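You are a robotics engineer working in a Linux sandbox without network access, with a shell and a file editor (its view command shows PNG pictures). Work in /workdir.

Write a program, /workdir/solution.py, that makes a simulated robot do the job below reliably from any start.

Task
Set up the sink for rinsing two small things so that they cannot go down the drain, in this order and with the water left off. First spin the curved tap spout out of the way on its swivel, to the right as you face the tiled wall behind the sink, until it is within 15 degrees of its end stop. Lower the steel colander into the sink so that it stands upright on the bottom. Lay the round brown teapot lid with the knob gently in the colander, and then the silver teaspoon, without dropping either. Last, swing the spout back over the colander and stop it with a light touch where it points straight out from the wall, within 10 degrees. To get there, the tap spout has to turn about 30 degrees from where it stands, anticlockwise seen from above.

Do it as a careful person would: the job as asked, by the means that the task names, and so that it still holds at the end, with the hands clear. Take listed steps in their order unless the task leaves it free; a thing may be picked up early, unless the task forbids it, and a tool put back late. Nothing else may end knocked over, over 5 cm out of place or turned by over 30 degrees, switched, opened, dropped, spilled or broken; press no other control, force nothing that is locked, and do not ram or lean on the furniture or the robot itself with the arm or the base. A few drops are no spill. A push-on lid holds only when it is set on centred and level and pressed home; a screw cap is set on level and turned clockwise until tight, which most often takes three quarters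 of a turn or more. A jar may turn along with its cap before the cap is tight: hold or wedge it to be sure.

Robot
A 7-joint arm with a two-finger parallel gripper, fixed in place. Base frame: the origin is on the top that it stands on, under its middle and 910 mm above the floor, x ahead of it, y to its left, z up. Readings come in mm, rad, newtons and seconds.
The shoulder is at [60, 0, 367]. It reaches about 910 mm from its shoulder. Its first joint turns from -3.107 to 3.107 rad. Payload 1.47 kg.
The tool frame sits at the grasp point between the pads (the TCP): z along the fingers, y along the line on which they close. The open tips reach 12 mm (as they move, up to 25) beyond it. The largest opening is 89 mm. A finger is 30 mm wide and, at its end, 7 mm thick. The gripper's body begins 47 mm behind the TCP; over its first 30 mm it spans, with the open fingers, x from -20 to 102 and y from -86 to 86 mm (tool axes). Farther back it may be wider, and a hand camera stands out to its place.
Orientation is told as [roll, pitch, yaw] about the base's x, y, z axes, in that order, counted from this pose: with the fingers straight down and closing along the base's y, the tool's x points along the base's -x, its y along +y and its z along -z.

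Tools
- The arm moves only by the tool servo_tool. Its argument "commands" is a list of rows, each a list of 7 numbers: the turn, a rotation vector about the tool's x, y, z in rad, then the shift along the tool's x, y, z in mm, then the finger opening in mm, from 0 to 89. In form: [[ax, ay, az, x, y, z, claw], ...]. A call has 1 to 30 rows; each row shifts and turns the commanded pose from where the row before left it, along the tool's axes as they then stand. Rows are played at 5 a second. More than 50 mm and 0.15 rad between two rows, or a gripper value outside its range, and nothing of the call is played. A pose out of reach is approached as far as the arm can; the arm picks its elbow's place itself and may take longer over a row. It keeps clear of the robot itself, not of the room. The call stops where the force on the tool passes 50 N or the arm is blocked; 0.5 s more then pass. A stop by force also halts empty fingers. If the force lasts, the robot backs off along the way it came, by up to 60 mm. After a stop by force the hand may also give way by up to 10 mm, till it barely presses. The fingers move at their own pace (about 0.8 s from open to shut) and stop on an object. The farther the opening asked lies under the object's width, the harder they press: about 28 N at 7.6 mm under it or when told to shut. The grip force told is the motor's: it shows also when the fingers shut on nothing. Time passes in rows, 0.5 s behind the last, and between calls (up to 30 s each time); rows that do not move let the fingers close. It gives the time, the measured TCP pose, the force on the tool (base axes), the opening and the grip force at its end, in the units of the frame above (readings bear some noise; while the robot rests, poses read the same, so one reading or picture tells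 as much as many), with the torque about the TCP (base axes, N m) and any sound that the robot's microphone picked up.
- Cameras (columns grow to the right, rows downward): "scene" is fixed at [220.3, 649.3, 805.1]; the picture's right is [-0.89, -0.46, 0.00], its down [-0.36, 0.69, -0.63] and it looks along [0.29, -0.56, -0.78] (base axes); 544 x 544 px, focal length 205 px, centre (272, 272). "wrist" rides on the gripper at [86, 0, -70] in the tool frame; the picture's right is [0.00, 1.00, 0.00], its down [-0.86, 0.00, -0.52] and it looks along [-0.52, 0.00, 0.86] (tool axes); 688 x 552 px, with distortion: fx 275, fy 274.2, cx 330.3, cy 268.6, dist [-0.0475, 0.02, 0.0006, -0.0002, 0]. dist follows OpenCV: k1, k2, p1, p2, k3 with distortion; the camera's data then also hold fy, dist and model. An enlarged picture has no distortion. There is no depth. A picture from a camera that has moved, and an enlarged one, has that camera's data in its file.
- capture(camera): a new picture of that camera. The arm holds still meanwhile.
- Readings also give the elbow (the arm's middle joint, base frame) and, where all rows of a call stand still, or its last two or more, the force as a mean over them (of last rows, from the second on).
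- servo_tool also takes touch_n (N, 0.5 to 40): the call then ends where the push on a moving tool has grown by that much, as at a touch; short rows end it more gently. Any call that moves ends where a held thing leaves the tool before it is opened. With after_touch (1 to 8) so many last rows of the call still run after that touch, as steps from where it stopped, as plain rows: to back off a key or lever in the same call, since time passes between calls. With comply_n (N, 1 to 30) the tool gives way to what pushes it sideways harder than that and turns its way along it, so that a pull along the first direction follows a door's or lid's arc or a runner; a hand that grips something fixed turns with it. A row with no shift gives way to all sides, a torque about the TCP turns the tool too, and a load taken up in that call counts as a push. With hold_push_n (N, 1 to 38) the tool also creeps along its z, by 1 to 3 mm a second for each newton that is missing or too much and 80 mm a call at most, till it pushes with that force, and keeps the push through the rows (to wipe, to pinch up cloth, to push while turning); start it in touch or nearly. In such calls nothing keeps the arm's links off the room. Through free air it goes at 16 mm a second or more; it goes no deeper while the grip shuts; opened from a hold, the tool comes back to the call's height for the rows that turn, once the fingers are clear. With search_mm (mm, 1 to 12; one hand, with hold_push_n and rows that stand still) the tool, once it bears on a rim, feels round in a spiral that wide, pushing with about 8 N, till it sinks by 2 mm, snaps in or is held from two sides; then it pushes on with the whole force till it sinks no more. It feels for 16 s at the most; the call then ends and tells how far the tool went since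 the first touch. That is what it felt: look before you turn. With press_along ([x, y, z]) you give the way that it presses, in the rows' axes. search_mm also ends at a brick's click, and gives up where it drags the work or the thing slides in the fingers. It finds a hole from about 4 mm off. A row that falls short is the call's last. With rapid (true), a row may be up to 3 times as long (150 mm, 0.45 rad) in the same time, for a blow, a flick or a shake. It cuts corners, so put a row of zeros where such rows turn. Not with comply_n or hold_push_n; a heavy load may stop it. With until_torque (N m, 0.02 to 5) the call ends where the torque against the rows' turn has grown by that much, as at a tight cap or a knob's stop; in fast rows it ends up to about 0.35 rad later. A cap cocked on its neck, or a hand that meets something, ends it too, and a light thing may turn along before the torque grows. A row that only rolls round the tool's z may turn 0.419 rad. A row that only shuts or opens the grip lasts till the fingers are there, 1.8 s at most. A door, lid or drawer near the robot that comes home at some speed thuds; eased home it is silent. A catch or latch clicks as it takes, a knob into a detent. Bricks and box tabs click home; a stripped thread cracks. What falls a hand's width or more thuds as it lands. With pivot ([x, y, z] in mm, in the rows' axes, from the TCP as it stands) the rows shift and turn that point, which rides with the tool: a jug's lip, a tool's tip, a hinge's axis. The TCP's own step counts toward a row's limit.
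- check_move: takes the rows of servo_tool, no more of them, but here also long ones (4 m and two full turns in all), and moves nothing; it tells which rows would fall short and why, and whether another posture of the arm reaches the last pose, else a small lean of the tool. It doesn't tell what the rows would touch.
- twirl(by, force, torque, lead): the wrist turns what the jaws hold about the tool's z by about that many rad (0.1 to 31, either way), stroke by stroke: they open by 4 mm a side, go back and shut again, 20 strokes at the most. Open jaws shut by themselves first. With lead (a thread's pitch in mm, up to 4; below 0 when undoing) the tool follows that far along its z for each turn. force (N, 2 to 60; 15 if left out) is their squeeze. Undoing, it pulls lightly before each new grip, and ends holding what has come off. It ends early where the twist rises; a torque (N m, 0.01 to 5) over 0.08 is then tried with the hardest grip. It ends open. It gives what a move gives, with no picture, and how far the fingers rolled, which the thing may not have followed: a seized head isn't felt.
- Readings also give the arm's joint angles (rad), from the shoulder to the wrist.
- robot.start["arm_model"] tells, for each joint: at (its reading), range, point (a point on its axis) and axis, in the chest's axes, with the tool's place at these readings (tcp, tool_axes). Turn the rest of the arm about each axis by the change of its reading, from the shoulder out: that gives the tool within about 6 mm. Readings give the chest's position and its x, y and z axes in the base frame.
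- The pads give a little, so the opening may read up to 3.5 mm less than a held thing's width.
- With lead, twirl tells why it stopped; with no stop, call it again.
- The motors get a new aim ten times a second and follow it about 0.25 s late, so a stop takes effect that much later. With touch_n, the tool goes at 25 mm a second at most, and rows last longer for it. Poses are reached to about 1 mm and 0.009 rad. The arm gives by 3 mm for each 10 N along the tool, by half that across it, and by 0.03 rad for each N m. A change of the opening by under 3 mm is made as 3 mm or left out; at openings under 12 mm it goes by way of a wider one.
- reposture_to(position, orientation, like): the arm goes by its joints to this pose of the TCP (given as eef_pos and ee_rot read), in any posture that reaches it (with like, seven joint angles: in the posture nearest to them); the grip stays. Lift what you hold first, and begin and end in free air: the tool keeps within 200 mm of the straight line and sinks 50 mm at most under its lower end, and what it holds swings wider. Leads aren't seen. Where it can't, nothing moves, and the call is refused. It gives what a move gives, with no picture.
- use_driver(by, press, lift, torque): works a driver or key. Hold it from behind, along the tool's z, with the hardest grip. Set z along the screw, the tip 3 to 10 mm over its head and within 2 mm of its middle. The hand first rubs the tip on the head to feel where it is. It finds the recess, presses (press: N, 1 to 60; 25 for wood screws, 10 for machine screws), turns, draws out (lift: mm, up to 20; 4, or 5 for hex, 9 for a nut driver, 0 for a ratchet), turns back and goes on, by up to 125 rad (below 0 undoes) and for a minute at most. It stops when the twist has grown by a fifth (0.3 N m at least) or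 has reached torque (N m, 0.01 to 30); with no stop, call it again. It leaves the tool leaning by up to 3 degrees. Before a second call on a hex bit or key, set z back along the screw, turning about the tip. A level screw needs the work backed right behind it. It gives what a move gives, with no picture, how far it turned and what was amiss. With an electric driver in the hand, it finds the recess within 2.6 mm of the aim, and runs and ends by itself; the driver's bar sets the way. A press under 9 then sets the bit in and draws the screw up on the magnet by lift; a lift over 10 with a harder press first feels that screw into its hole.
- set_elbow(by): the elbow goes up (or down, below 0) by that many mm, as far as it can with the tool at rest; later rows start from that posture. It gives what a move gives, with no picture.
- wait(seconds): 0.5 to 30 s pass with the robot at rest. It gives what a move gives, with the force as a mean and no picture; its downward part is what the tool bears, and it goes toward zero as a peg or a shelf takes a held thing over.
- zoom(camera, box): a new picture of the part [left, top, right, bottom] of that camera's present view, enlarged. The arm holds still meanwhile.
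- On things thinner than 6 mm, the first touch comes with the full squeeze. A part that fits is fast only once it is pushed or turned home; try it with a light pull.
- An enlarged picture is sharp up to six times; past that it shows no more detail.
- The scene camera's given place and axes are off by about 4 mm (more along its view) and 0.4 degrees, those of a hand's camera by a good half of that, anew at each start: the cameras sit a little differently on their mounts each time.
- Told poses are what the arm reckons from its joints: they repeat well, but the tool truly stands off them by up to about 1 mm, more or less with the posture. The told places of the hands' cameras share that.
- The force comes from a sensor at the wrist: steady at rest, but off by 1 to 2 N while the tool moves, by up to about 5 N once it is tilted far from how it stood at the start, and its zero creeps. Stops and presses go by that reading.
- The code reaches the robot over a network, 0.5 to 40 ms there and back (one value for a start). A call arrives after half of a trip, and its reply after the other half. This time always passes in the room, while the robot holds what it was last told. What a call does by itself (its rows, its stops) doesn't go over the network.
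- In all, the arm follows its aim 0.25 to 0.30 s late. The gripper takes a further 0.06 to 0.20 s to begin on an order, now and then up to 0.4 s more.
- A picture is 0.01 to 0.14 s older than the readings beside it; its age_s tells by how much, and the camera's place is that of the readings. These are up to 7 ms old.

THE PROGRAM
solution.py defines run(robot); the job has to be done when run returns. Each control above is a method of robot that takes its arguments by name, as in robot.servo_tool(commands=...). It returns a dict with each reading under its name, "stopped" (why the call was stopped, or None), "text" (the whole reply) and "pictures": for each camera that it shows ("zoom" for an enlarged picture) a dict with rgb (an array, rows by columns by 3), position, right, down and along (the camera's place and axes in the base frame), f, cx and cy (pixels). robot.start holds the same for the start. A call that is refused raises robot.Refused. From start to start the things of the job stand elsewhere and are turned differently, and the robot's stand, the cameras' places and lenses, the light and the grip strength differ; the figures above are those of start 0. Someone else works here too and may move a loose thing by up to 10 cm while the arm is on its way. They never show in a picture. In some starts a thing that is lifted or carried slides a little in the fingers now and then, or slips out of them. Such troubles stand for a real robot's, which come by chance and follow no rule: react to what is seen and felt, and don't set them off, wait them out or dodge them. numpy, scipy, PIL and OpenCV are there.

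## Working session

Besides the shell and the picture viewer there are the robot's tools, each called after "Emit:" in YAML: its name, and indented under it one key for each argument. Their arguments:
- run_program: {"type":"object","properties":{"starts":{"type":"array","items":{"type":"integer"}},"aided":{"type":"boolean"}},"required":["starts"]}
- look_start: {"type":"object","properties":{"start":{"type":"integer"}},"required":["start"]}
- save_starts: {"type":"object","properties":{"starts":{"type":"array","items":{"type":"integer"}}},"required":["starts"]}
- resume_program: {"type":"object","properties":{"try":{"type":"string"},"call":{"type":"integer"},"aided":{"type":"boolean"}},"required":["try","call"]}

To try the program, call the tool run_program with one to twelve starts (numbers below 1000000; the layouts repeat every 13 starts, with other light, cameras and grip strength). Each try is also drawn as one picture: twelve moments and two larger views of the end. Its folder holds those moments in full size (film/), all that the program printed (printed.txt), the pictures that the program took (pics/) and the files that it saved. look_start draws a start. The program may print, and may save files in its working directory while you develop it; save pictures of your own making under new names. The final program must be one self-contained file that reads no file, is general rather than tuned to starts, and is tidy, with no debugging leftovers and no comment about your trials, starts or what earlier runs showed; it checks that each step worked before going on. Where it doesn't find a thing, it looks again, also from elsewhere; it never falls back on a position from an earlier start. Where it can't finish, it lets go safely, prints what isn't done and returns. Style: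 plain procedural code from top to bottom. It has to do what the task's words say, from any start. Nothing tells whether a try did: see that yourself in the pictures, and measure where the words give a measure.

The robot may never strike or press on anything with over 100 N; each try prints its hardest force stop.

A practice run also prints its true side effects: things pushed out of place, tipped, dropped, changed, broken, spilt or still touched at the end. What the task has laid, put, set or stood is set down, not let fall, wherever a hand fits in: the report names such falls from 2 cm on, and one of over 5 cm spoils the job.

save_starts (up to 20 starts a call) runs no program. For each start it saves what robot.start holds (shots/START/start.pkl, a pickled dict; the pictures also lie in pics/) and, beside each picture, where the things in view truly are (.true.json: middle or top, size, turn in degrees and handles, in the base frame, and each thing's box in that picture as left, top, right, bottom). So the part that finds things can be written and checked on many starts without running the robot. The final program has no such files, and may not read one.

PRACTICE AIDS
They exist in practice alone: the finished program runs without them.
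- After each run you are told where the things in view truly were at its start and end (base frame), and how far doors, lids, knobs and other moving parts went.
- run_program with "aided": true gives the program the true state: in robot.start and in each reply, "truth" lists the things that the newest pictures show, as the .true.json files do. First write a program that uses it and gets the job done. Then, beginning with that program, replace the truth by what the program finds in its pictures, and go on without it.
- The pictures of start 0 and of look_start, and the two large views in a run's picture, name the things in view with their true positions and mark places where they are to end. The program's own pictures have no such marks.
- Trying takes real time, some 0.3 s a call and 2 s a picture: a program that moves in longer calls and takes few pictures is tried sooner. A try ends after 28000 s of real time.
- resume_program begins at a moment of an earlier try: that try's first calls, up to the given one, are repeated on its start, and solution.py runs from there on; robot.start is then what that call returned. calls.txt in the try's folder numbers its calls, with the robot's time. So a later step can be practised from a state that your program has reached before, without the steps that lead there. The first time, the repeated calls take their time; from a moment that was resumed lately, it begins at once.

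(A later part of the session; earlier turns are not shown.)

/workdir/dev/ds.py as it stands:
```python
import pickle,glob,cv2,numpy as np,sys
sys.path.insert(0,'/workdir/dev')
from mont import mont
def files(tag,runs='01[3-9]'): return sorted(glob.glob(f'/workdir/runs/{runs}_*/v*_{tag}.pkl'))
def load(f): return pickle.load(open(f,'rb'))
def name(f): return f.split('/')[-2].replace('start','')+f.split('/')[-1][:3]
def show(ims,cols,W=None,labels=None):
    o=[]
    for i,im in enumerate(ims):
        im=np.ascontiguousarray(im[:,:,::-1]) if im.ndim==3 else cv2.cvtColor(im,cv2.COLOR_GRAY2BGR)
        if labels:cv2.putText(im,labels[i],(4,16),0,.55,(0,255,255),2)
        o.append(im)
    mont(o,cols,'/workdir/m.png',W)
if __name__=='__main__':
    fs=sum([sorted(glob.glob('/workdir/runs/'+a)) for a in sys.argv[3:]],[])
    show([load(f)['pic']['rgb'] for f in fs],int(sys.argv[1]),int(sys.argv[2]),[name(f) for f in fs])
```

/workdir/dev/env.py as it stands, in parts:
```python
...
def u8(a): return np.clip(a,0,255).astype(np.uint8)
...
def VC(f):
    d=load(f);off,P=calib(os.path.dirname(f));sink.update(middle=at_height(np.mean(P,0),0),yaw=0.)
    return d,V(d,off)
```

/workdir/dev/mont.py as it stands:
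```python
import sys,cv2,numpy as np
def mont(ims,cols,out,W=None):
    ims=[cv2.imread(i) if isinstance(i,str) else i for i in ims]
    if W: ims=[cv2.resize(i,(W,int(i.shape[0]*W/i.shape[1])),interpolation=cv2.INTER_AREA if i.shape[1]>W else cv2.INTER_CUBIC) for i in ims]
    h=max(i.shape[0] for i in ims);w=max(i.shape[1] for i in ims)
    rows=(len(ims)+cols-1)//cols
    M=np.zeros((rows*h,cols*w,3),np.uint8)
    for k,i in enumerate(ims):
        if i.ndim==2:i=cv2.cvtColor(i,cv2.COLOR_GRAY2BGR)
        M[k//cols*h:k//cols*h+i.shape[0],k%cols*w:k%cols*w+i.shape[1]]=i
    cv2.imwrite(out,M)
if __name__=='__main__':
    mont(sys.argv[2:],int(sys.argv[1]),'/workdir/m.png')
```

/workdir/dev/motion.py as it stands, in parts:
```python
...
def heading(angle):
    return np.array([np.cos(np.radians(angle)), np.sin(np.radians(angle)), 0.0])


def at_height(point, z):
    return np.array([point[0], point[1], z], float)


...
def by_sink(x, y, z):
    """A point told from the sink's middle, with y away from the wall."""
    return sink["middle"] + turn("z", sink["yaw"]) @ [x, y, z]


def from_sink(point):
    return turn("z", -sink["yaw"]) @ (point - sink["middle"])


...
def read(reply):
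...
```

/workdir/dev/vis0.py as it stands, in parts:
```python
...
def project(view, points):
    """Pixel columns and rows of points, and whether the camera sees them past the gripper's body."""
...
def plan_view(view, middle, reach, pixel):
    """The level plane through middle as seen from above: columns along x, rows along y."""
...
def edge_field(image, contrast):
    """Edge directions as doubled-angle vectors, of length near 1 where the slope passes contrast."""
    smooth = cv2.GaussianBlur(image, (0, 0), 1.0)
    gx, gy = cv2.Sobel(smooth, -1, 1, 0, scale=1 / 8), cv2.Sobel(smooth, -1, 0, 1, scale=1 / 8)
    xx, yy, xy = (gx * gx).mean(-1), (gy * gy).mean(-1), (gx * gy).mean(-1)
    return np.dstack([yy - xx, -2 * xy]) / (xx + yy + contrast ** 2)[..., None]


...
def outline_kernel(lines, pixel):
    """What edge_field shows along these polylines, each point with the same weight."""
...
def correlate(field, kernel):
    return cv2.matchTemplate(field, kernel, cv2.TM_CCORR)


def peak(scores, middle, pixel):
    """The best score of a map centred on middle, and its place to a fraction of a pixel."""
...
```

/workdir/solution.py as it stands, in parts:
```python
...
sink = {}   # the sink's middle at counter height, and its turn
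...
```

View /workdir/m.png

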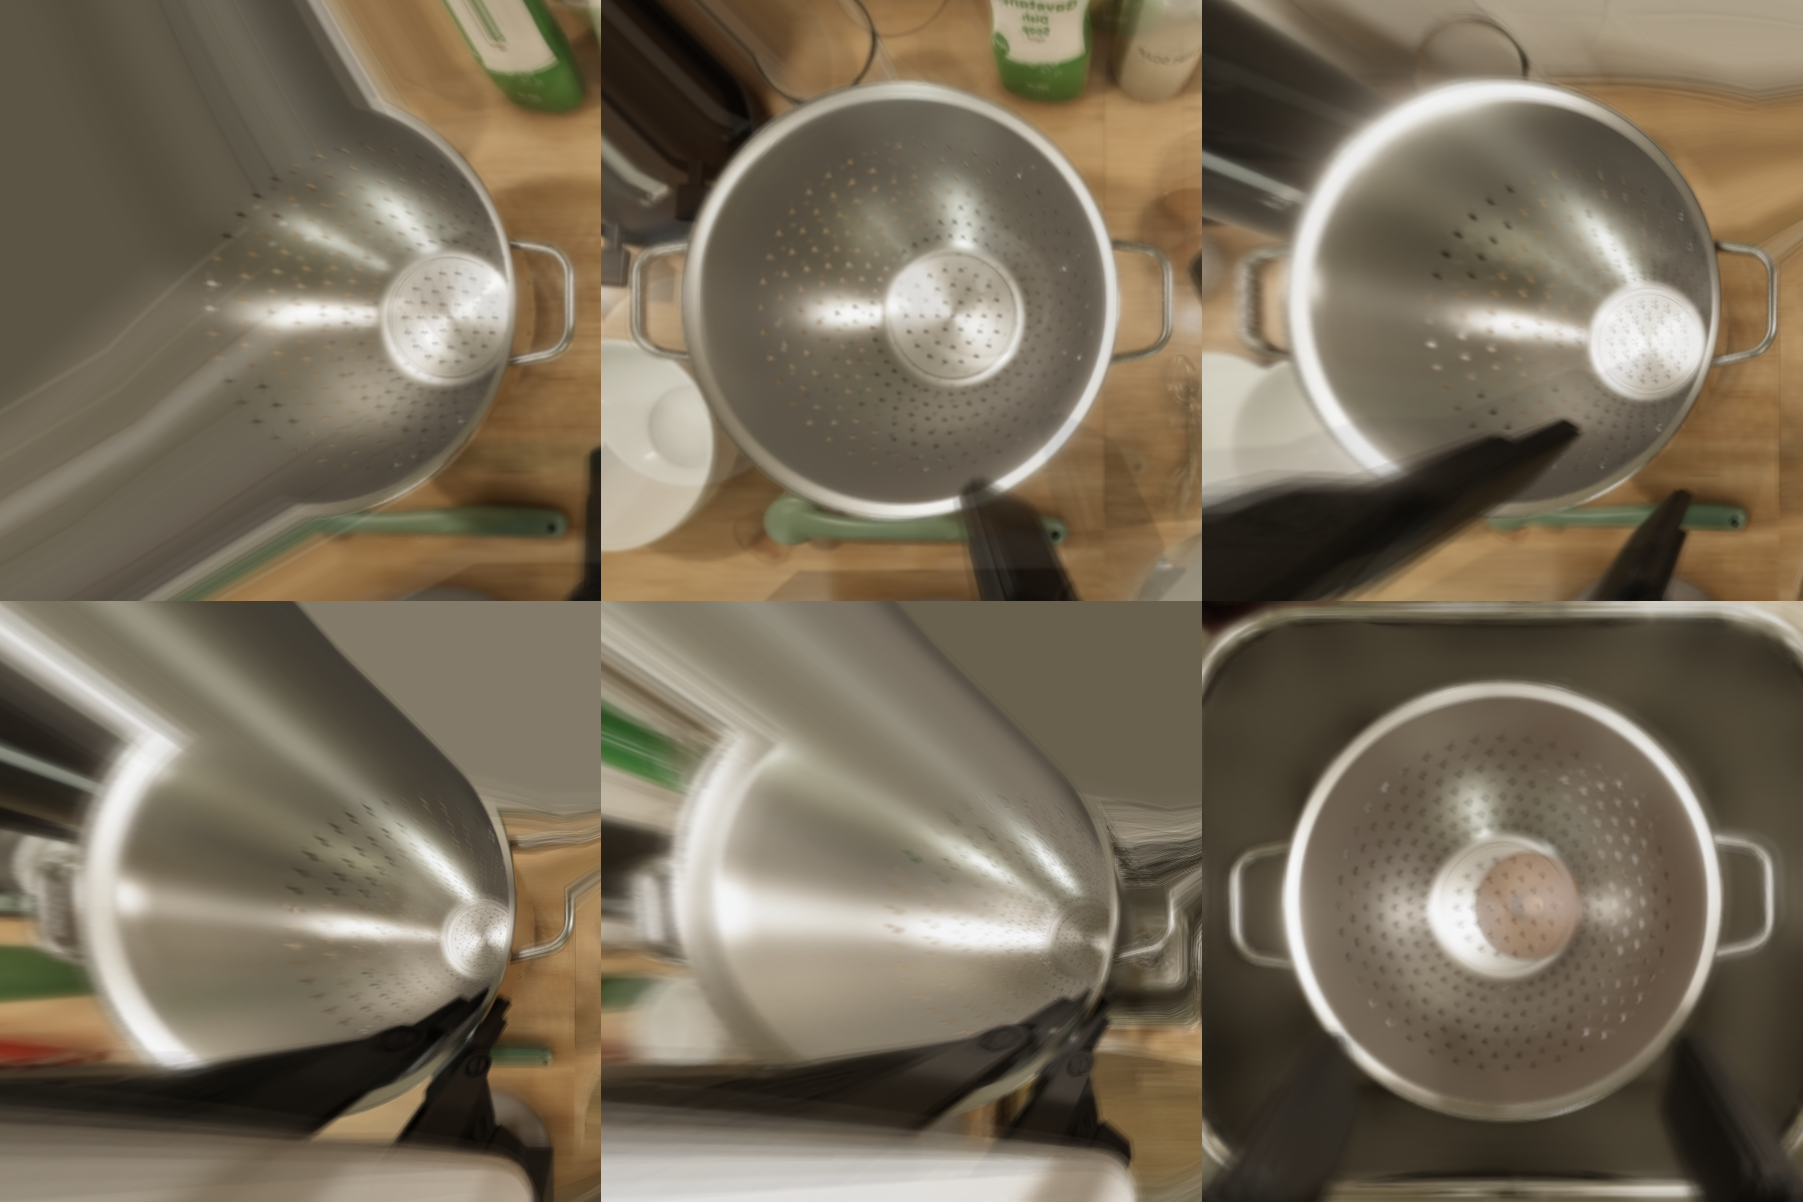

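```bash
cd /workdir/dev && cat > t18.py <<'E'
from env import *
def aligned(v,o,z,pix=.25):
    X,Y=np.meshgrid(np.arange(-85,85,pix),np.arange(-28,28,pix));P=at_height(o['centre'],z)+X[...,None]*heading(o['yaw'])+Y[...,None]*heading(o['yaw']+90)
    u,w,_=project(v,P);return cv2.remap(v['image'],u.astype('f4'),w.astype('f4'),cv2.INTER_LINEAR)
ims=[];lab=[]
for f,g in zip(files('spoon'),files('spoonhover')):
    for h in(f,g):
        d,v=VC(h);o=d['all']['teaspoon'];ims.append(u8(aligned(v,o,8)));lab.append(name(h)+f" {o['yaw']} {o['centre'][:2]}")
ims+= [u8(np.mean(ims[0::2],0)),u8(np.mean(ims[1::2],0))];lab+=['','']
cv2.imwrite('/tmp/sp.png',ims[-2][:,:,::-1])
show(ims,4,480,lab)
E
python3 t18.py; cp ../m.png /tmp/a.png; cd ..;python3 dev/ds.py 4 470 '01[34]*/v*_spoon.pkl'
```

```text
(no output)
```

View /tmp/a.png

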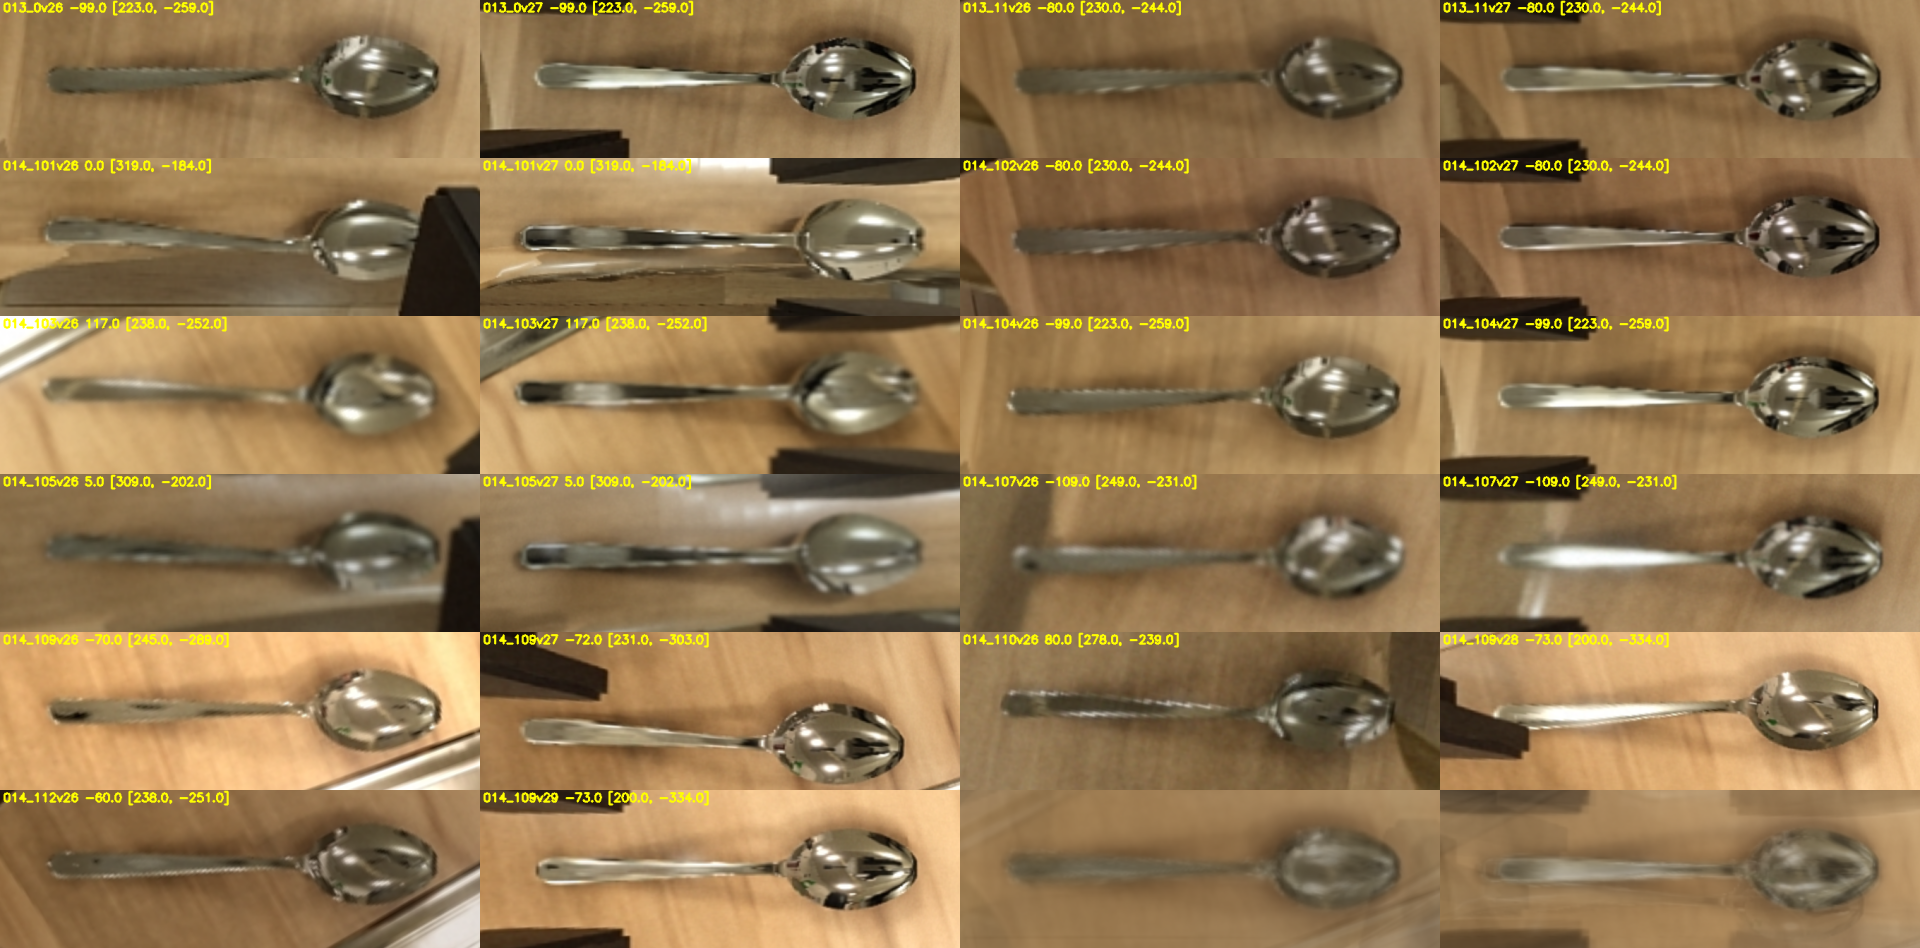

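View /workdir/m.png

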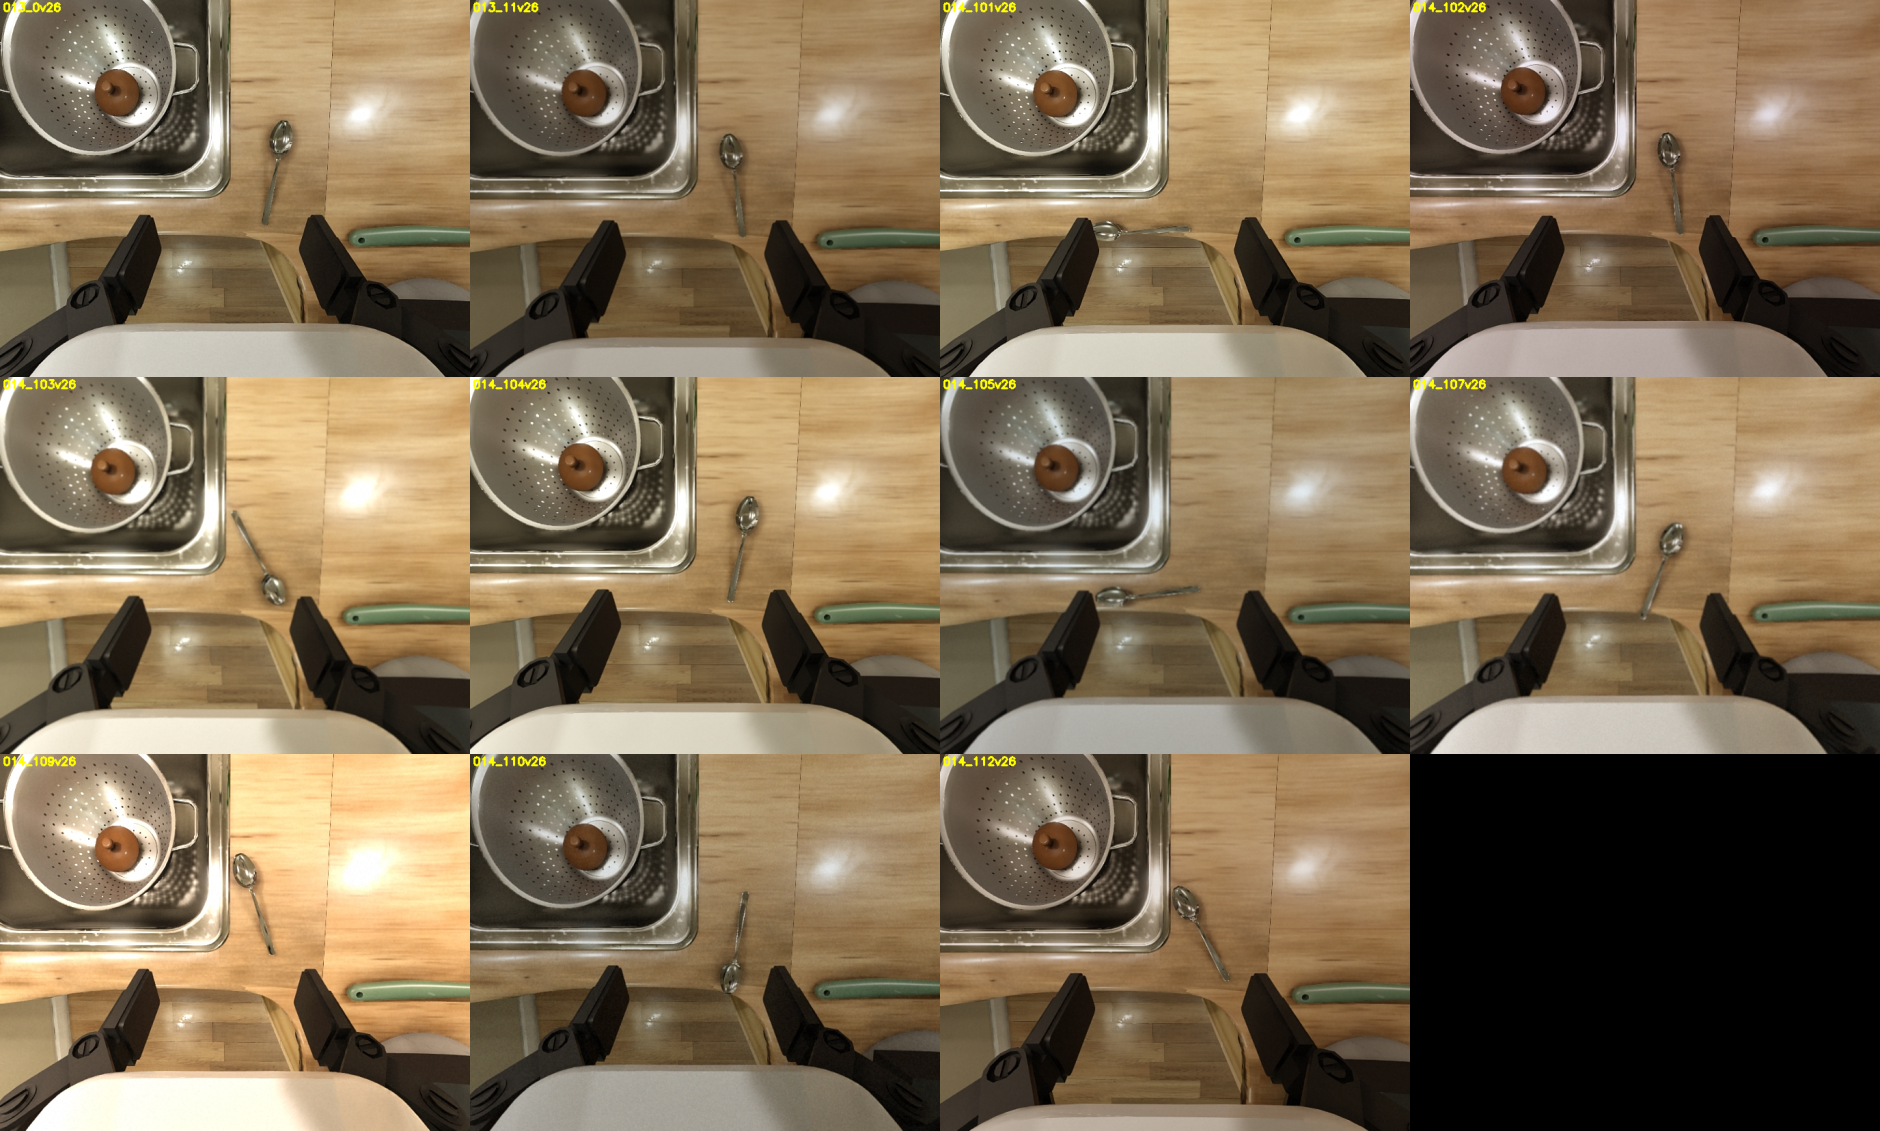

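```bash
cd /workdir/dev && cat > t19.py <<'E'
from env import *
import time
def chan(im,a,b):
    w=(im[...,0]-im[...,2])/(im.sum(-1)+30)
    return np.dstack([a*np.log(im.mean(-1)+10),b*w]).astype('f4')
t=np.exp(1j*np.radians(np.arange(0,361,10)))
BOWL=47+23*t.real+14j*t.imag
HANDLE=np.array([20+2j,-50+4.3j,-66+4j,-69,-66-4j,-50-4.3j,20-2j])
def search(v,mid,reach,pixel,yaws,con,allmap=False):
    best=None
    image,seen,_=plan_view(v,mid,reach+pixel*(int(71/pixel)+2),pixel);field=edge_field(image,con)*seen[...,None]
    M=[]
    for y in yaws:
        e=np.exp(1j*np.radians(y));S=1
        for L in (BOWL,HANDLE):
            k=outline_kernel([L*e],pixel);p=(int(71/pixel)+2)-len(k)//2
            k=np.pad(k,((p,p),(p,p),(0,0)));S=S*np.maximum(correlate(field,k),0)
        M.append(np.sqrt(S))
    M=np.array(M);i=M.max((1,2)).argmax();s,p=peak(M[i],mid,pixel)
    st=pixel*(np.arange(M.shape[1])-M.shape[1]//2);far=np.hypot(*np.meshgrid(st+mid[0]-p[0],st+mid[1]-p[1]))>25
    return s,p,yaws[i],M[:,far].max() if far.any() else 0
for a,b,con in((60,300,3),(60,600,4),(30,600,4),(0,600,4),(100,0,3)):
  for tag in('spoon','spoonhover'):
    o=[];t0=time.time()
    for f in files(tag):
        d,v=VC(f);T=d['all']['teaspoon'];c=at_height(T['centre'],8);v['image']=chan(v['image'],a,b)
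        s,p,y,s2=search(v,by_sink(-230,110,8) if tag=='spoon' else c+[20,-30,0],190 if tag=='spoon' else 130,1.5,np.arange(0,360,4),con)
        o.append([10*s,10*s2,*(p-c)[:2],(y-T['yaw']+180)%360-180])
    o=np.array(o);print(a,b,con,tag,o[:,0].min().round(1),o[:,0].mean().round(1),o[:,1].max().round(1),o[:,2:].mean(0),np.abs(o[:,2:]).max(0),round((time.time()-t0)/len(o),1))
E
python3 t19.py
```

```text
60 300 3 spoon 5.8 6.5 6.3 [-60.4  35.4  13. ] [213.5 157.  162. ] 1.0
60 300 3 spoonhover 6.0 6.5 6.6 [1.2 0.  0.2] [7.9 7.  4. ] 0.7
60 600 4 spoon 5.6 6.9 6.2 [-29.4  14.3  16.6] [213.6 104.8 128. ] 1.0
60 600 4 spoonhover 6.4 7.2 6.4 [ 1.2  0.1 -0.1] [8.2 6.6 4. ] 0.7
30 600 4 spoon 5.4 6.6 5.7 [ 0.5 -0.8  0.3] [6.5 4.6 3. ] 1.1
30 600 4 spoonhover 6.0 7.1 5.5 [ 0.9  0.3 -0.1] [8.2 6.4 4. ] 0.8
0 600 4 spoon 5.4 6.4 5.5 [-33.3  17.8  -1.9] [195.2 123.5  88. ] 1.1
0 600 4 spoonhover 5.6 6.9 4.6 [ 0.5  1.1 -0.1] [6.9 9.6 4. ] 0.8
100 0 3 spoon 5.6 6.1 5.9 [-41.8  64.8 -78.6] [202.1 157.2 176. ] 1.1
100 0 3 spoonhover 5.5 6.5 6.4 [ -7.1  71.2 -34.2] [105.5  99.8 164. ] 0.8
```

```bash
cd /workdir/dev && cat > t20.py <<'E'
from env import *
ims=[];lab=[]
for f in files('spoon')+files('lid')[:1]+files('spoonhover')[2:12:3]:
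    d,v=VC(f);im,seen,_=plan_view(v,by_sink(-200,110,8),240,1.)
    im=cv2.GaussianBlur(im,(0,0),1)
    w=(im[...,0]-im[...,2])/(im.sum(-1)+10);ims.append(u8((w+.05)*700*seen));lab.append(name(f)+f' {np.percentile(w[seen],[10,75]).round(2).tolist()}')
show(ims,4,None,lab)
E
python3 t20.py
```

```text
(no output)
```

View /workdir/m.png

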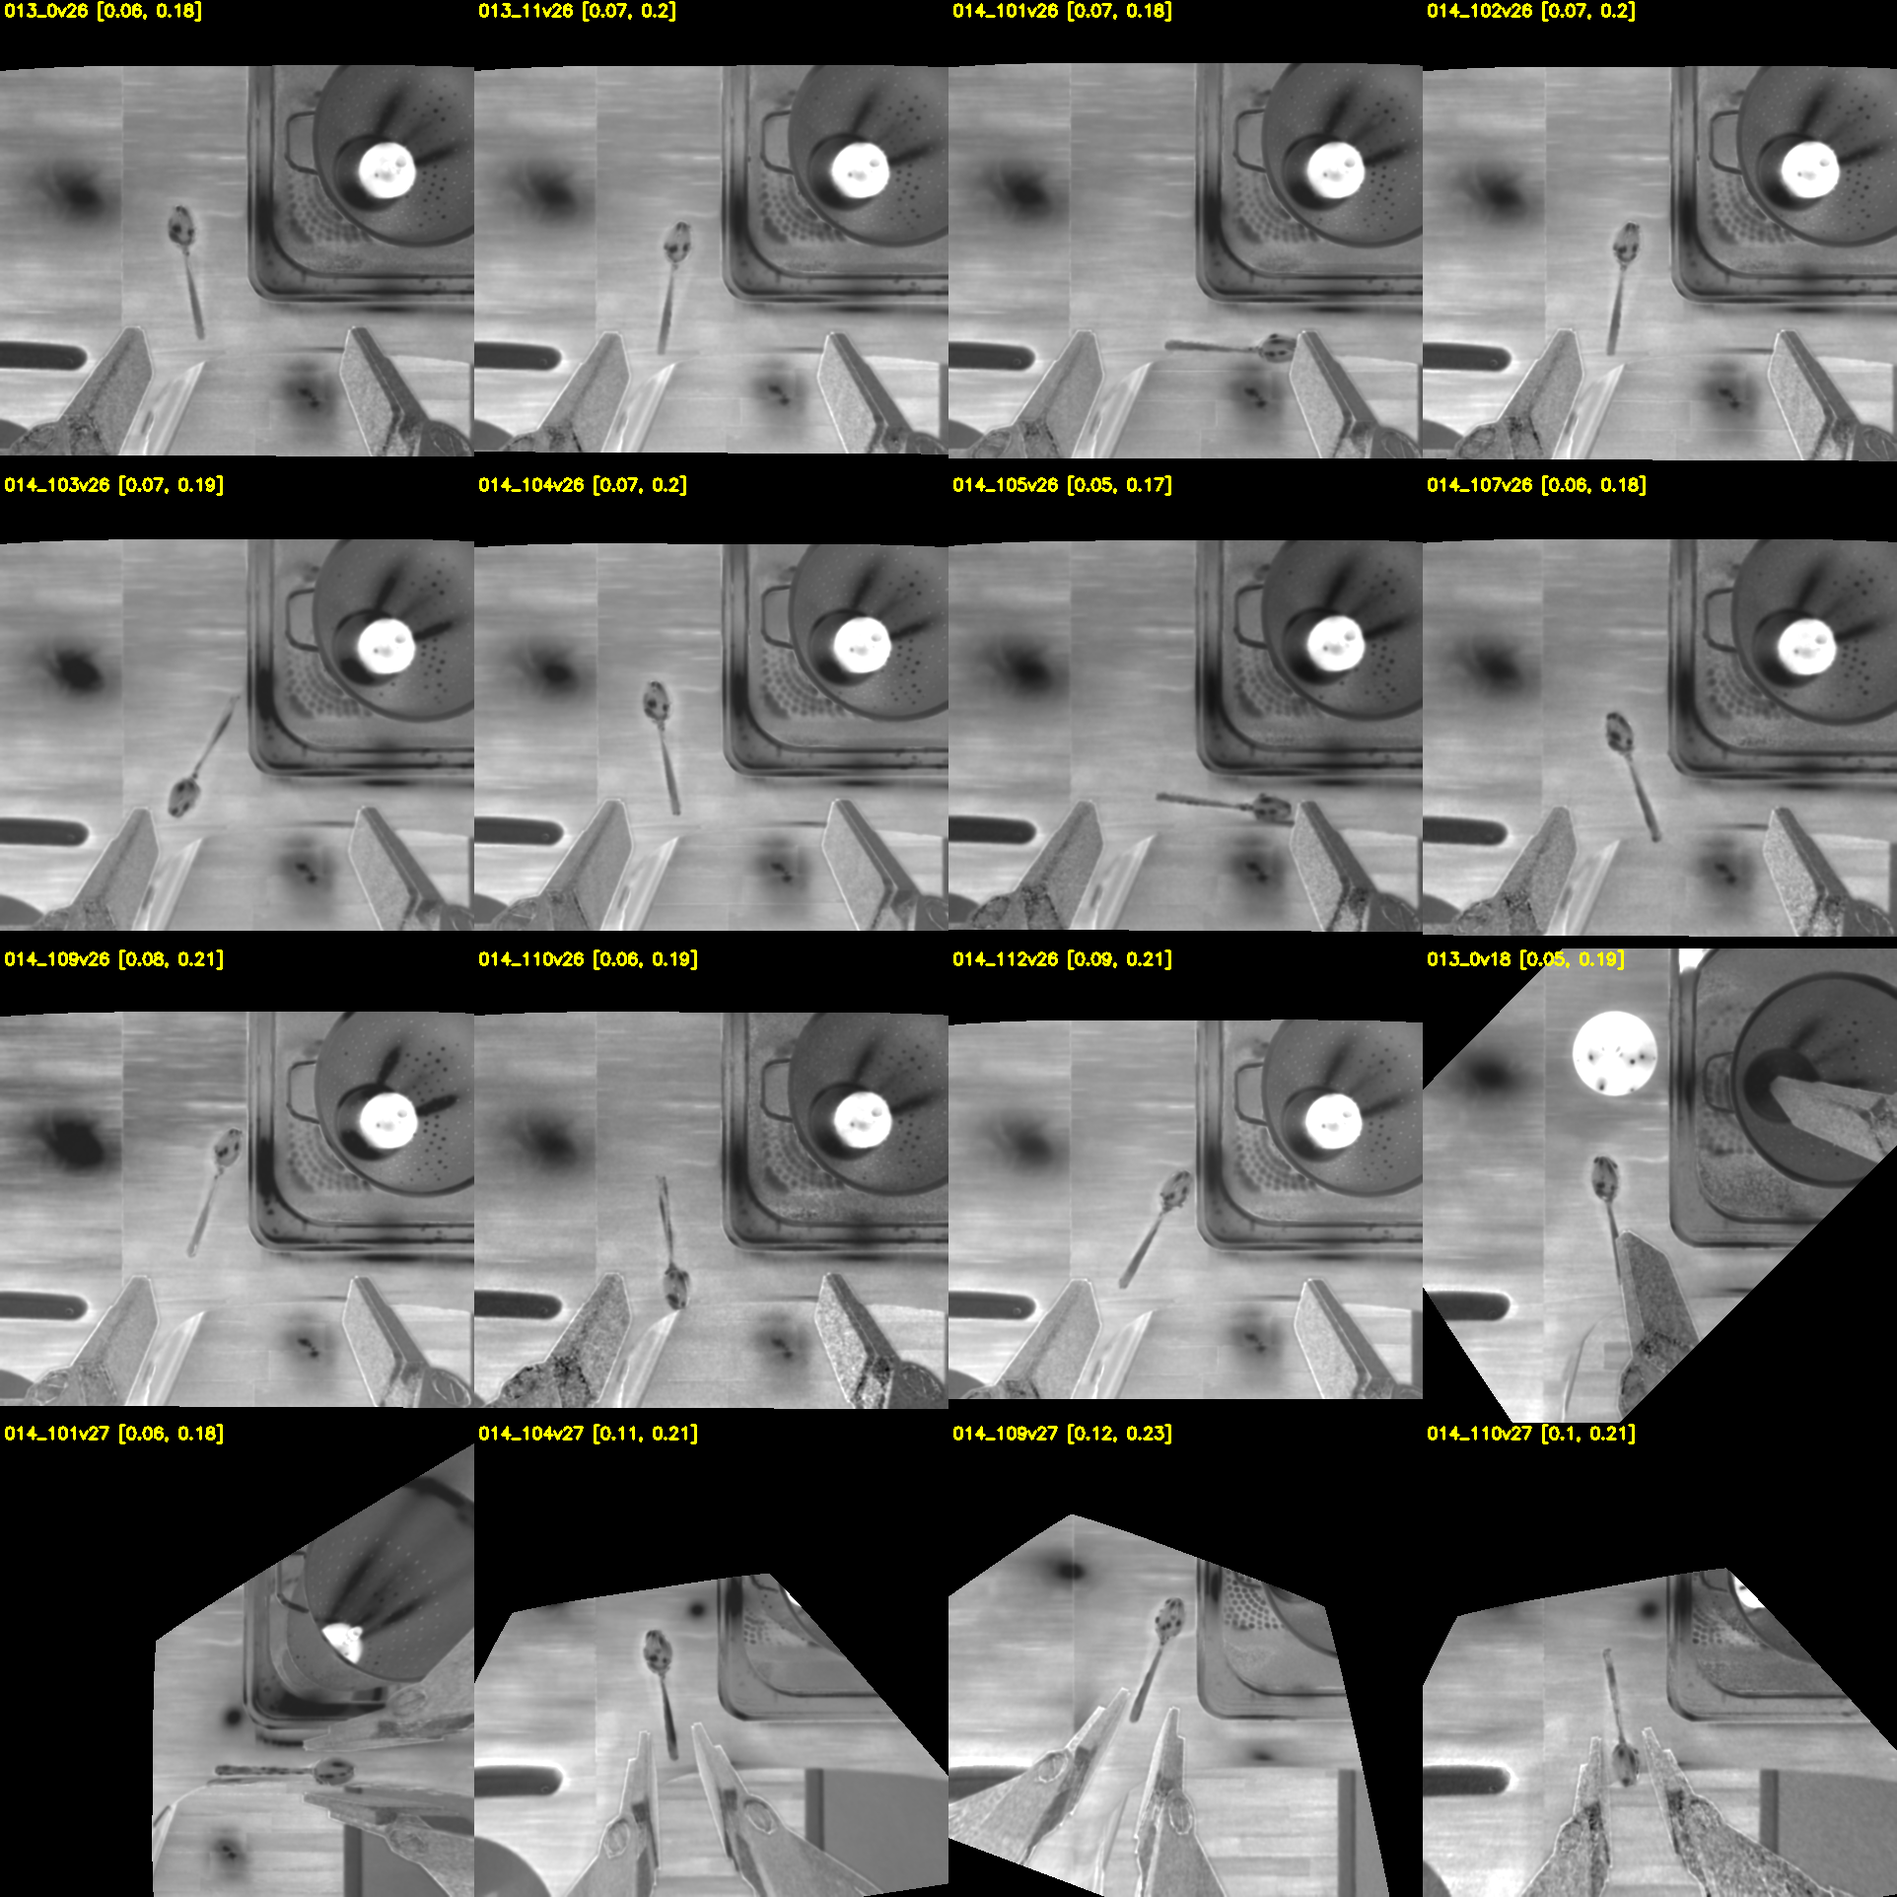

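```bash
cd /workdir/dev && cat > t21.py <<'E'
from env import *
import time
t=np.exp(1j*np.radians(np.arange(0,361,10)))
BOWL=47+23*t.real+14j*t.imag
HANDLE=np.array([20+2.3j,-50+4.3j,-66+4j,-69,-66-4j,-50-4.3j,20-2.3j])
def warmth(im):
    im=cv2.GaussianBlur(im,(0,0),1);return (im[...,0]-im[...,2])/(im.sum(-1)+10)
def skernel(line,pixel,half):
    kernel=np.zeros((2*half+1,)*2,complex)
    length = np.r_[0, np.cumsum(np.abs(np.diff(line)))]
    points = np.interp(np.arange(0, length[-1], pixel / 2), length, line) / pixel
    way = np.gradient(points)
    np.add.at(kernel,(np.round(points.imag).astype(int) + half, np.round(points.real).astype(int) + half),-1j*way/np.abs(way))
    return np.dstack([kernel.real,kernel.imag]).astype('f4')/len(points)
def search(v,mid,reach,pixel,yaws,con,mode):
    half=int(80/pixel)+2
    image,seen,_=plan_view(v,mid,reach+pixel*half,pixel);w=warmth(image)
    g=np.dstack(np.gradient(w)[::-1])/pixel;field=g/np.sqrt((g*g).sum(-1,keepdims=True)+con**2)*seen[...,None]
    M=[]
    for y in yaws:
        e=np.exp(1j*np.radians(y))
        if mode=='ncc':
            T=np.zeros((2*half+1,)*2,'u1')
            for L in(BOWL,HANDLE):
                z=(L*e/pixel+half*(1+1j))*16;cv2.fillPoly(T,[np.c_[z.real,z.imag].round().astype('i4')],255,cv2.LINE_AA,4)
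            m=(cv2.distanceTransform((T<128).astype('u1'),cv2.DIST_L2,3)<7/pixel).astype('f4')
            M.append(np.nan_to_num(-cv2.matchTemplate((w*seen+.18*~seen).astype('f4'),cv2.GaussianBlur(T.astype('f4'),(0,0),1),cv2.TM_CCOEFF_NORMED,mask=m),nan=0,posinf=0,neginf=0))
        else:
            S=[np.maximum(correlate(field.astype('f4'),skernel(L*e,pixel,half)),0) for L in(BOWL,HANDLE)]
            M.append(np.sqrt(S[0]*S[1]) if mode=='geo' else (S[0]*118+S[1]*185)/303)
    M=np.array(M);i=M.max((1,2)).argmax();s,p=peak(M[i],mid,pixel)
    st=pixel*(np.arange(M.shape[1])-M.shape[1]//2);far=np.hypot(*np.meshgrid(st+mid[0]-p[0],st+mid[1]-p[1]))>25
    return s,p,yaws[i],M[:,far].max() if far.any() else 0
if __name__=='__main__':
 for con,mode in((.004,'geo'),(.008,'geo'),(.004,'sum'),(.008,'sum'),(.002,'sum')):
  for tag in('spoon','spoonhover'):
    o=[];t0=time.time()
    for f in files(tag):
        d,v=VC(f);T=d['all']['teaspoon'];c=at_height(T['centre'],8)
        if '109' in f and 'v27' in f:continue
        s,p,y,s2=search(v,by_sink(-230,110,8) if tag=='spoon' else c+[20,-30,0],190 if tag=='spoon' else 130,1.5,np.arange(0,360,4),con,mode)
        o.append([10*s,10*s2,(p-c)@heading(y),(p-c)@heading(y+90),(y-T['yaw']+180)%360-180])
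    o=np.array(o);print(con,mode,tag,o[:,0].min().round(1),o[:,0].mean().round(1),o[:,1].max().round(1),o[:,2:].mean(0),np.abs(o[:,2:]).max(0),round((time.time()-t0)/len(o),1))
E
python3 t21.py
```

```text
0.004 geo spoon 7.7 8.6 7.2 [-0.1 -0.3  0.6] [4.1 1.7 4. ] 1.2
0.004 geo spoonhover 7.8 8.7 6.8 [ 0.3  0.1 -0.1] [5.2 1.2 3. ] 0.8
0.008 geo spoon 6.4 7.7 5.7 [-0.1 -0.3  0.6] [4.1 1.7 4. ] 1.4
0.008 geo spoonhover 6.9 8.0 5.6 [-0.1  0.1 -0.1] [4.9 1.2 3. ] 0.8
0.004 sum spoon 8.0 8.7 7.6 [-0.1 -0.2  1. ] [4.1 1.7 4. ] 1.2
0.004 sum spoonhover 8.0 8.8 7.2 [ 0.4  0.1 -0.1] [5.2 1.3 3. ] 0.8
0.008 sum spoon 6.8 7.9 6.3 [ 0.1 -0.2  1. ] [4.1 1.6 4. ] 1.3
0.008 sum spoonhover 7.3 8.2 5.8 [ 0.2  0.1 -0.1] [4.9 1.3 3. ] 0.8
0.002 sum spoon 8.4 9.1 8.4 [ 0.3 -0.3  0.6] [4.1 1.8 4. ] 1.2
0.002 sum spoonhover 8.4 9.1 8.0 [ 0.8  0.2 -0.1] [5.3 1.3 3. ] 0.8
```

```bash
cd /workdir/dev && cat > t22.py <<'E'
from t21 import *
for con,mode in((.008,'sum'),(.012,'sum'),(.008,'ncc')):
  for tag in('spoon','spoonhover','spoonheld','end'):
    o=[];t0=time.time()
    for f in files(tag):
        d,v=VC(f);T=d['all']['teaspoon'];c=at_height(T['centre'],8)
        if '109' in f and 'v27' in f:continue
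        s,p,y,s2=search(v,by_sink(-230,110,8),190,1.5,np.arange(0,360,4),con,mode)
        o.append([10*s,10*s2,(p-c)@heading(y),(p-c)@heading(y+90),(y-T['yaw']+180)%360-180])
        if tag=='end' and len(o)<4:print('     ',from_sink(p),y,round(s,2))
    o=np.array(o);print(con,mode,tag,o[:,0].min().round(1),o[:,0].mean().round(1),o[:,0].max().round(1),o[:,1].max().round(1),o[:,2:].mean(0),np.abs(o[:,2:]).max(0),round((time.time()-t0)/len(o),1))
E
python3 t22.py
```

```text
0.008 sum spoon 6.8 7.9 8.6 6.3 [ 0.1 -0.2  1. ] [4.1 1.6 4. ] 1.3
0.008 sum spoonhover 7.3 8.2 8.9 6.2 [ 0.3  0.1 -0.1] [4.3 1.3 3. ] 1.1
0.008 sum spoonheld 5.0 6.2 7.3 6.1 [-11.4   8.1 -16.8] [ 39.4  62.6 180. ] 1.2
      [-105.3  172.4    8. ] 4 0.57
      [-138.2  171.3    8. ] 176 0.58
      [-161.3   72.3    8. ] 88 0.59
0.008 sum end 5.6 5.8 6.2 5.8 [37.6 71.8  6.5] [131.8 192.3 179. ] 1.2
0.012 sum spoon 5.8 7.1 7.8 5.6 [ 0.1 -0.1  1. ] [4.2 1.7 4. ] 1.2
0.012 sum spoonhover 6.4 7.5 8.5 5.4 [ 0.2  0.1 -0.4] [3.9 1.5 3. ] 1.0
0.012 sum spoonheld 4.2 5.4 6.4 5.3 [-11.4   8.1 -16.8] [ 38.5  62.7 180. ] 0.9
      [-105.3  172.5    8. ] 4 0.49
      [-138.4  171.3    8. ] 176 0.49
      [-161.3   84.9    8. ] 88 0.52
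0.012 sum end 4.9 5.1 5.6 5.2 [ 32.4 126.6  23.5] [132.  192.3 179. ] 0.9
0.008 ncc spoon 7.1 8.0 8.6 7.2 [-14.3   6.6   6.8] [161.6  73.   70. ] 1.1
0.008 ncc spoonhover 6.6 8.0 8.9 6.7 [ 0.3  0.1 -0.4] [1.4 1.7 3. ] 1.2
0.008 ncc spoonheld 5.3 6.0 6.5 6.1 [-79.2  -5.5 -24.1] [154.4  62.9 180. ] 1.3
      [-384.4  189.3    8. ] 0 0.72
      [-384.4  188.9    8. ] 0 0.72
      [-384.4  188.8    8. ] 0 0.71
0.008 ncc end 7.0 7.1 7.3 6.4 [-359.8  200.8   22.1] [371.9 204.8  92. ] 1.1
```

```bash
cd /workdir/dev && sed -i 's/image,seen,_=plan_view(v,mid,reach+pixel\*half,pixel);w=warmth(image)/image,seen,P=plan_view(v,mid,reach+pixel*half,pixel);w=warmth(image);Q=P-sink["middle"];seen\&=(abs(Q[...,0])>186)|(Q[...,1]>177)/' t21.py && sed -i "s/((.008,'sum'),(.012,'sum'),(.008,'ncc'))/((.005,'sum'),(.008,'sum'),(.008,'geo'))/; s/'spoonheld','end'/'end','spoonin'/; s/if tag=='end' and/if tag=='end' and mode=='geo' and/" t22.py && python3 t22.py
```

```text
0.005 sum spoon 7.6 8.5 9.1 6.8 [-0.1 -0.2  0.6] [4.1 1.7 4. ] 1.1
0.005 sum spoonhover 7.7 8.7 9.3 7.0 [ 0.5  0.1 -0.1] [4.6 1.1 3. ] 1.1
0.005 sum end 5.3 5.8 6.7 6.0 [ 20.3 100.4 -10.6] [369.8 268.7 155. ] 1.1
0.005 sum spoonin 0.0 2.6 6.5 5.5 [-210.6  -38.6   12.4] [405.5 218.7  95. ] 1.1
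0.008 sum spoon 6.8 7.9 8.6 6.1 [ 0.1 -0.2  1. ] [4.1 1.6 4. ] 1.1
0.008 sum spoonhover 7.3 8.2 8.9 6.2 [ 0.3  0.1 -0.1] [4.3 1.3 3. ] 1.2
0.008 sum end 4.7 5.0 5.8 5.1 [-277.7  162.4   21.7] [422.3 284.7  94. ] 1.1
0.008 sum spoonin 0.0 2.3 5.9 5.3 [-216.8  -34.    14.9] [405.5 218.9  95. ] 1.1
0.008 geo spoon 6.4 7.7 8.5 5.2 [-0.1 -0.3  0.6] [4.1 1.7 4. ] 1.1
0.008 geo spoonhover 6.7 8.0 8.9 6.2 [-0.   0.1 -0.1] [4.3 1.1 3. ] 1.1
      [-419.8  225.7    8. ] 8 0.46
      [-419.8  236.     8. ] 356 0.48
      [-419.8  236.     8. ] 356 0.49
0.008 geo end 4.6 4.9 5.2 4.7 [-385.5  214.4   16.6] [422.3 293.1  96. ] 1.1
0.008 geo spoonin 0.0 1.7 5.8 4.1 [-175.9  -45.    -3. ] [405.5 231.  177. ] 1.2
```

```bash
cd /workdir/dev && python3 - <<'E'
s=open('t21.py').read()
s=s.replace("        else:\n            S=[","        elif mode in('g4','m4','lr'):\n            S=[np.maximum(correlate(field.astype('f4'),skernel(L*e,pixel,half)),0) for L in(BOWL[:19],BOWL[18:],HANDLE[:4],HANDLE[3:])]\n            M.append(np.prod(S,0)**.25 if mode=='g4' else np.min(S,0))\n        else:\n            S=[")
s=s.replace(';seen&=(abs(Q[...,0])>186)|(Q[...,1]>177)','')
open('t21.py','w').write(s)
s=open('t22.py').read()
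s=s.replace("((.005,'sum'),(.008,'sum'),(.008,'geo'))","((.005,'m4'),(.008,'g4'),(.008,'m4'))").replace("mode=='geo'","mode=='m4'").replace("190,1.5,np.arange(0,360,4)","190,2,np.arange(0,360,4)")
open('t22.py','w').write(s)
E
python3 t22.py
```

```text
0.005 m4 spoon 6.8 7.8 8.8 5.7 [ 0.3 -0.1  0.6] [4.3 1.8 4. ] 1.5
0.005 m4 spoonhover 6.0 7.9 8.9 6.7 [-0.2  0.  -0.1] [5.4 1.3 3. ] 1.4
      [-382.2  190.2    8. ] 0 0.46
      [-120.9  170.8    8. ] 4 0.47
      [-86.7 164.6   8. ] 352 0.52
0.005 m4 end 4.5 4.8 5.2 4.9 [-105.   147.5   25.4] [359.2 204.8 101. ] 1.4
0.005 m4 spoonin 2.5 3.6 5.7 4.8 [-70.9  37.6  36. ] [266.  184.2 179. ] 1.4
0.008 g4 spoon 5.9 7.5 8.4 5.6 [ 0.6 -0.2  0.6] [4.1 2.  4. ] 1.5
0.008 g4 spoonhover 6.4 7.8 8.7 6.1 [-0.2  0.  -0.1] [2.6 1.4 3. ] 1.5
0.008 g4 end 4.8 5.0 5.1 5.0 [-44.6 114.3  -5.9] [118.1 191.3 100. ] 1.4
0.008 g4 spoonin 2.8 4.2 6.0 4.7 [-72.1  51.1  32.4] [260.4 144.6 179. ] 1.4
0.008 m4 spoon 5.5 6.9 8.0 4.5 [ 0.4 -0.2  0.6] [4.5 1.8 4. ] 1.4
0.008 m4 spoonhover 4.8 7.1 8.3 5.8 [-16.3   2.3   1.2] [188.2  26.7  13. ] 1.5
      [-104.6  171.8    8. ] 0 0.37
      [-122.2  170.9    8. ] 4 0.39
      [-86.4 164.5   8. ] 352 0.44
0.008 m4 end 3.7 4.0 4.4 4.2 [-71.1 151.   13.7] [ 98.3 191.2 100. ] 1.4
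0.008 m4 spoonin 2.2 2.9 5.0 3.9 [-63.5  52.2  23.2] [267.5 184.2 179. ] 1.4
```

```bash
cd /workdir/dev && python3 - <<'E'
s=open('t21.py').read()
s=s.replace('Q=P-sink["middle"]','Q=P-sink["middle"]\n    if MASK:seen&=(abs(Q[...,0])>186)|(Q[...,1]>177)\n    wood=np.percentile(warmth(v["image"]),80);w=np.maximum(w,CLIP*wood)')
open('t21.py','w').write(s)
s=open('t22.py').read()
s=s.replace("for con,mode in((.005,'m4'),(.008,'g4'),(.008,'m4')):","import t21\nfor con,mode,t21.MASK,t21.CLIP in((.006,'g4',1,-9),(.005,'g4',0,.55),(.005,'sum',0,.55),(.005,'sum',0,.65),(.005,'g4',0,.65)):").replace("mode=='m4'","0").replace("print(con,mode,","print(con,mode,t21.MASK,t21.CLIP,").replace(",o[:,2:].mean(0),np.abs(o[:,2:]).max(0)",",np.abs(o[:,2:]).max(0)")
open('t22.py','w').write(s)
E
python3 t22.py
```

```text
0.006 g4 1 -9 spoon 6.6 8.0 8.9 5.3 [4.1 2.  4. ] 1.5
0.006 g4 1 -9 spoonhover 7.0 8.2 9.0 6.7 [4.3 1.4 3. ] 1.6
0.006 g4 1 -9 end 4.1 4.5 5.3 4.8 [378. 269. 157.] 1.6
0.006 g4 1 -9 spoonin 0.0 1.7 6.4 4.2 [406.5 225.3 179. ] 1.6
0.005 g4 0 0.55 spoon 7.0 8.2 9.0 5.1 [4.4 2.  4. ] 1.5
0.005 g4 0 0.55 spoonhover 5.4 7.9 9.1 6.4 [4.1 1.6 3. ] 1.4
0.005 g4 0 0.55 end 4.6 4.9 5.3 5.2 [381.4 204.9 176. ] 1.5
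0.005 g4 0 0.55 spoonin 2.6 4.3 6.5 5.0 [263.5 184.4 179. ] 1.5
0.005 sum 0 0.55 spoon 7.3 8.4 9.0 6.1 [4.4 1.9 4. ] 0.8
0.005 sum 0 0.55 spoonhover 6.5 8.1 9.1 6.4 [3.5 1.3 3. ] 0.8
0.005 sum 0 0.55 end 4.6 5.4 5.8 5.7 [301.5 195.4 180. ] 0.8
0.005 sum 0 0.55 spoonin 3.1 4.8 6.5 5.6 [263.7 144.6 179. ] 0.8
0.005 sum 0 0.65 spoon 7.2 8.1 8.8 6.0 [4.2 1.8 4. ] 0.8
0.005 sum 0 0.65 spoonhover 5.4 7.5 8.8 5.7 [ 7.4 25.7  5. ] 0.8
0.005 sum 0 0.65 end 4.6 4.9 5.1 5.0 [382.7 206.2  97. ] 0.7
0.005 sum 0 0.65 spoonin 2.5 4.2 6.4 5.4 [264.7 182.4 179. ] 0.7
0.005 g4 0 0.65 spoon 6.7 8.0 8.7 4.9 [4.6 1.9 4. ] 1.5
0.005 g4 0 0.65 spoonhover 3.9 7.3 8.8 5.7 [3.2 1.5 3. ] 1.6
0.005 g4 0 0.65 end 4.6 4.7 4.9 4.7 [381.4 206.   92. ] 1.5
0.005 g4 0 0.65 spoonin 2.2 3.7 6.3 4.8 [263.8 184.3 179. ] 1.5
```

```bash
cd /workdir/dev && cat > t23.py <<'E'
from env import *
ims=[];lab=[]
for r in ('101','103','104','105','107','110'):
    fs=files('spoonin','014')
    fs=[f for f in fs if r in f]
    P=[]
    for f in fs:
        d,v=VC(f);c=np.array(d['all']['colander']['centre'],float);P.append(plan_view(v,at_height(c,-103),125,.66)[0])
    o=d['all']['teaspoon']
    ims+=[u8(P[0]),u8(P[1]),u8(4*np.abs(cv2.GaussianBlur(P[1]-P[0],(0,0),1))),u8(P[2])];lab+=[r,f"{(o['centre']-c).tolist()}",f"{o['yaw']} {o['tilt']}",'']
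show(ims[:20],4,None,lab)
E
python3 t23.py
```

```text
(no output)
```

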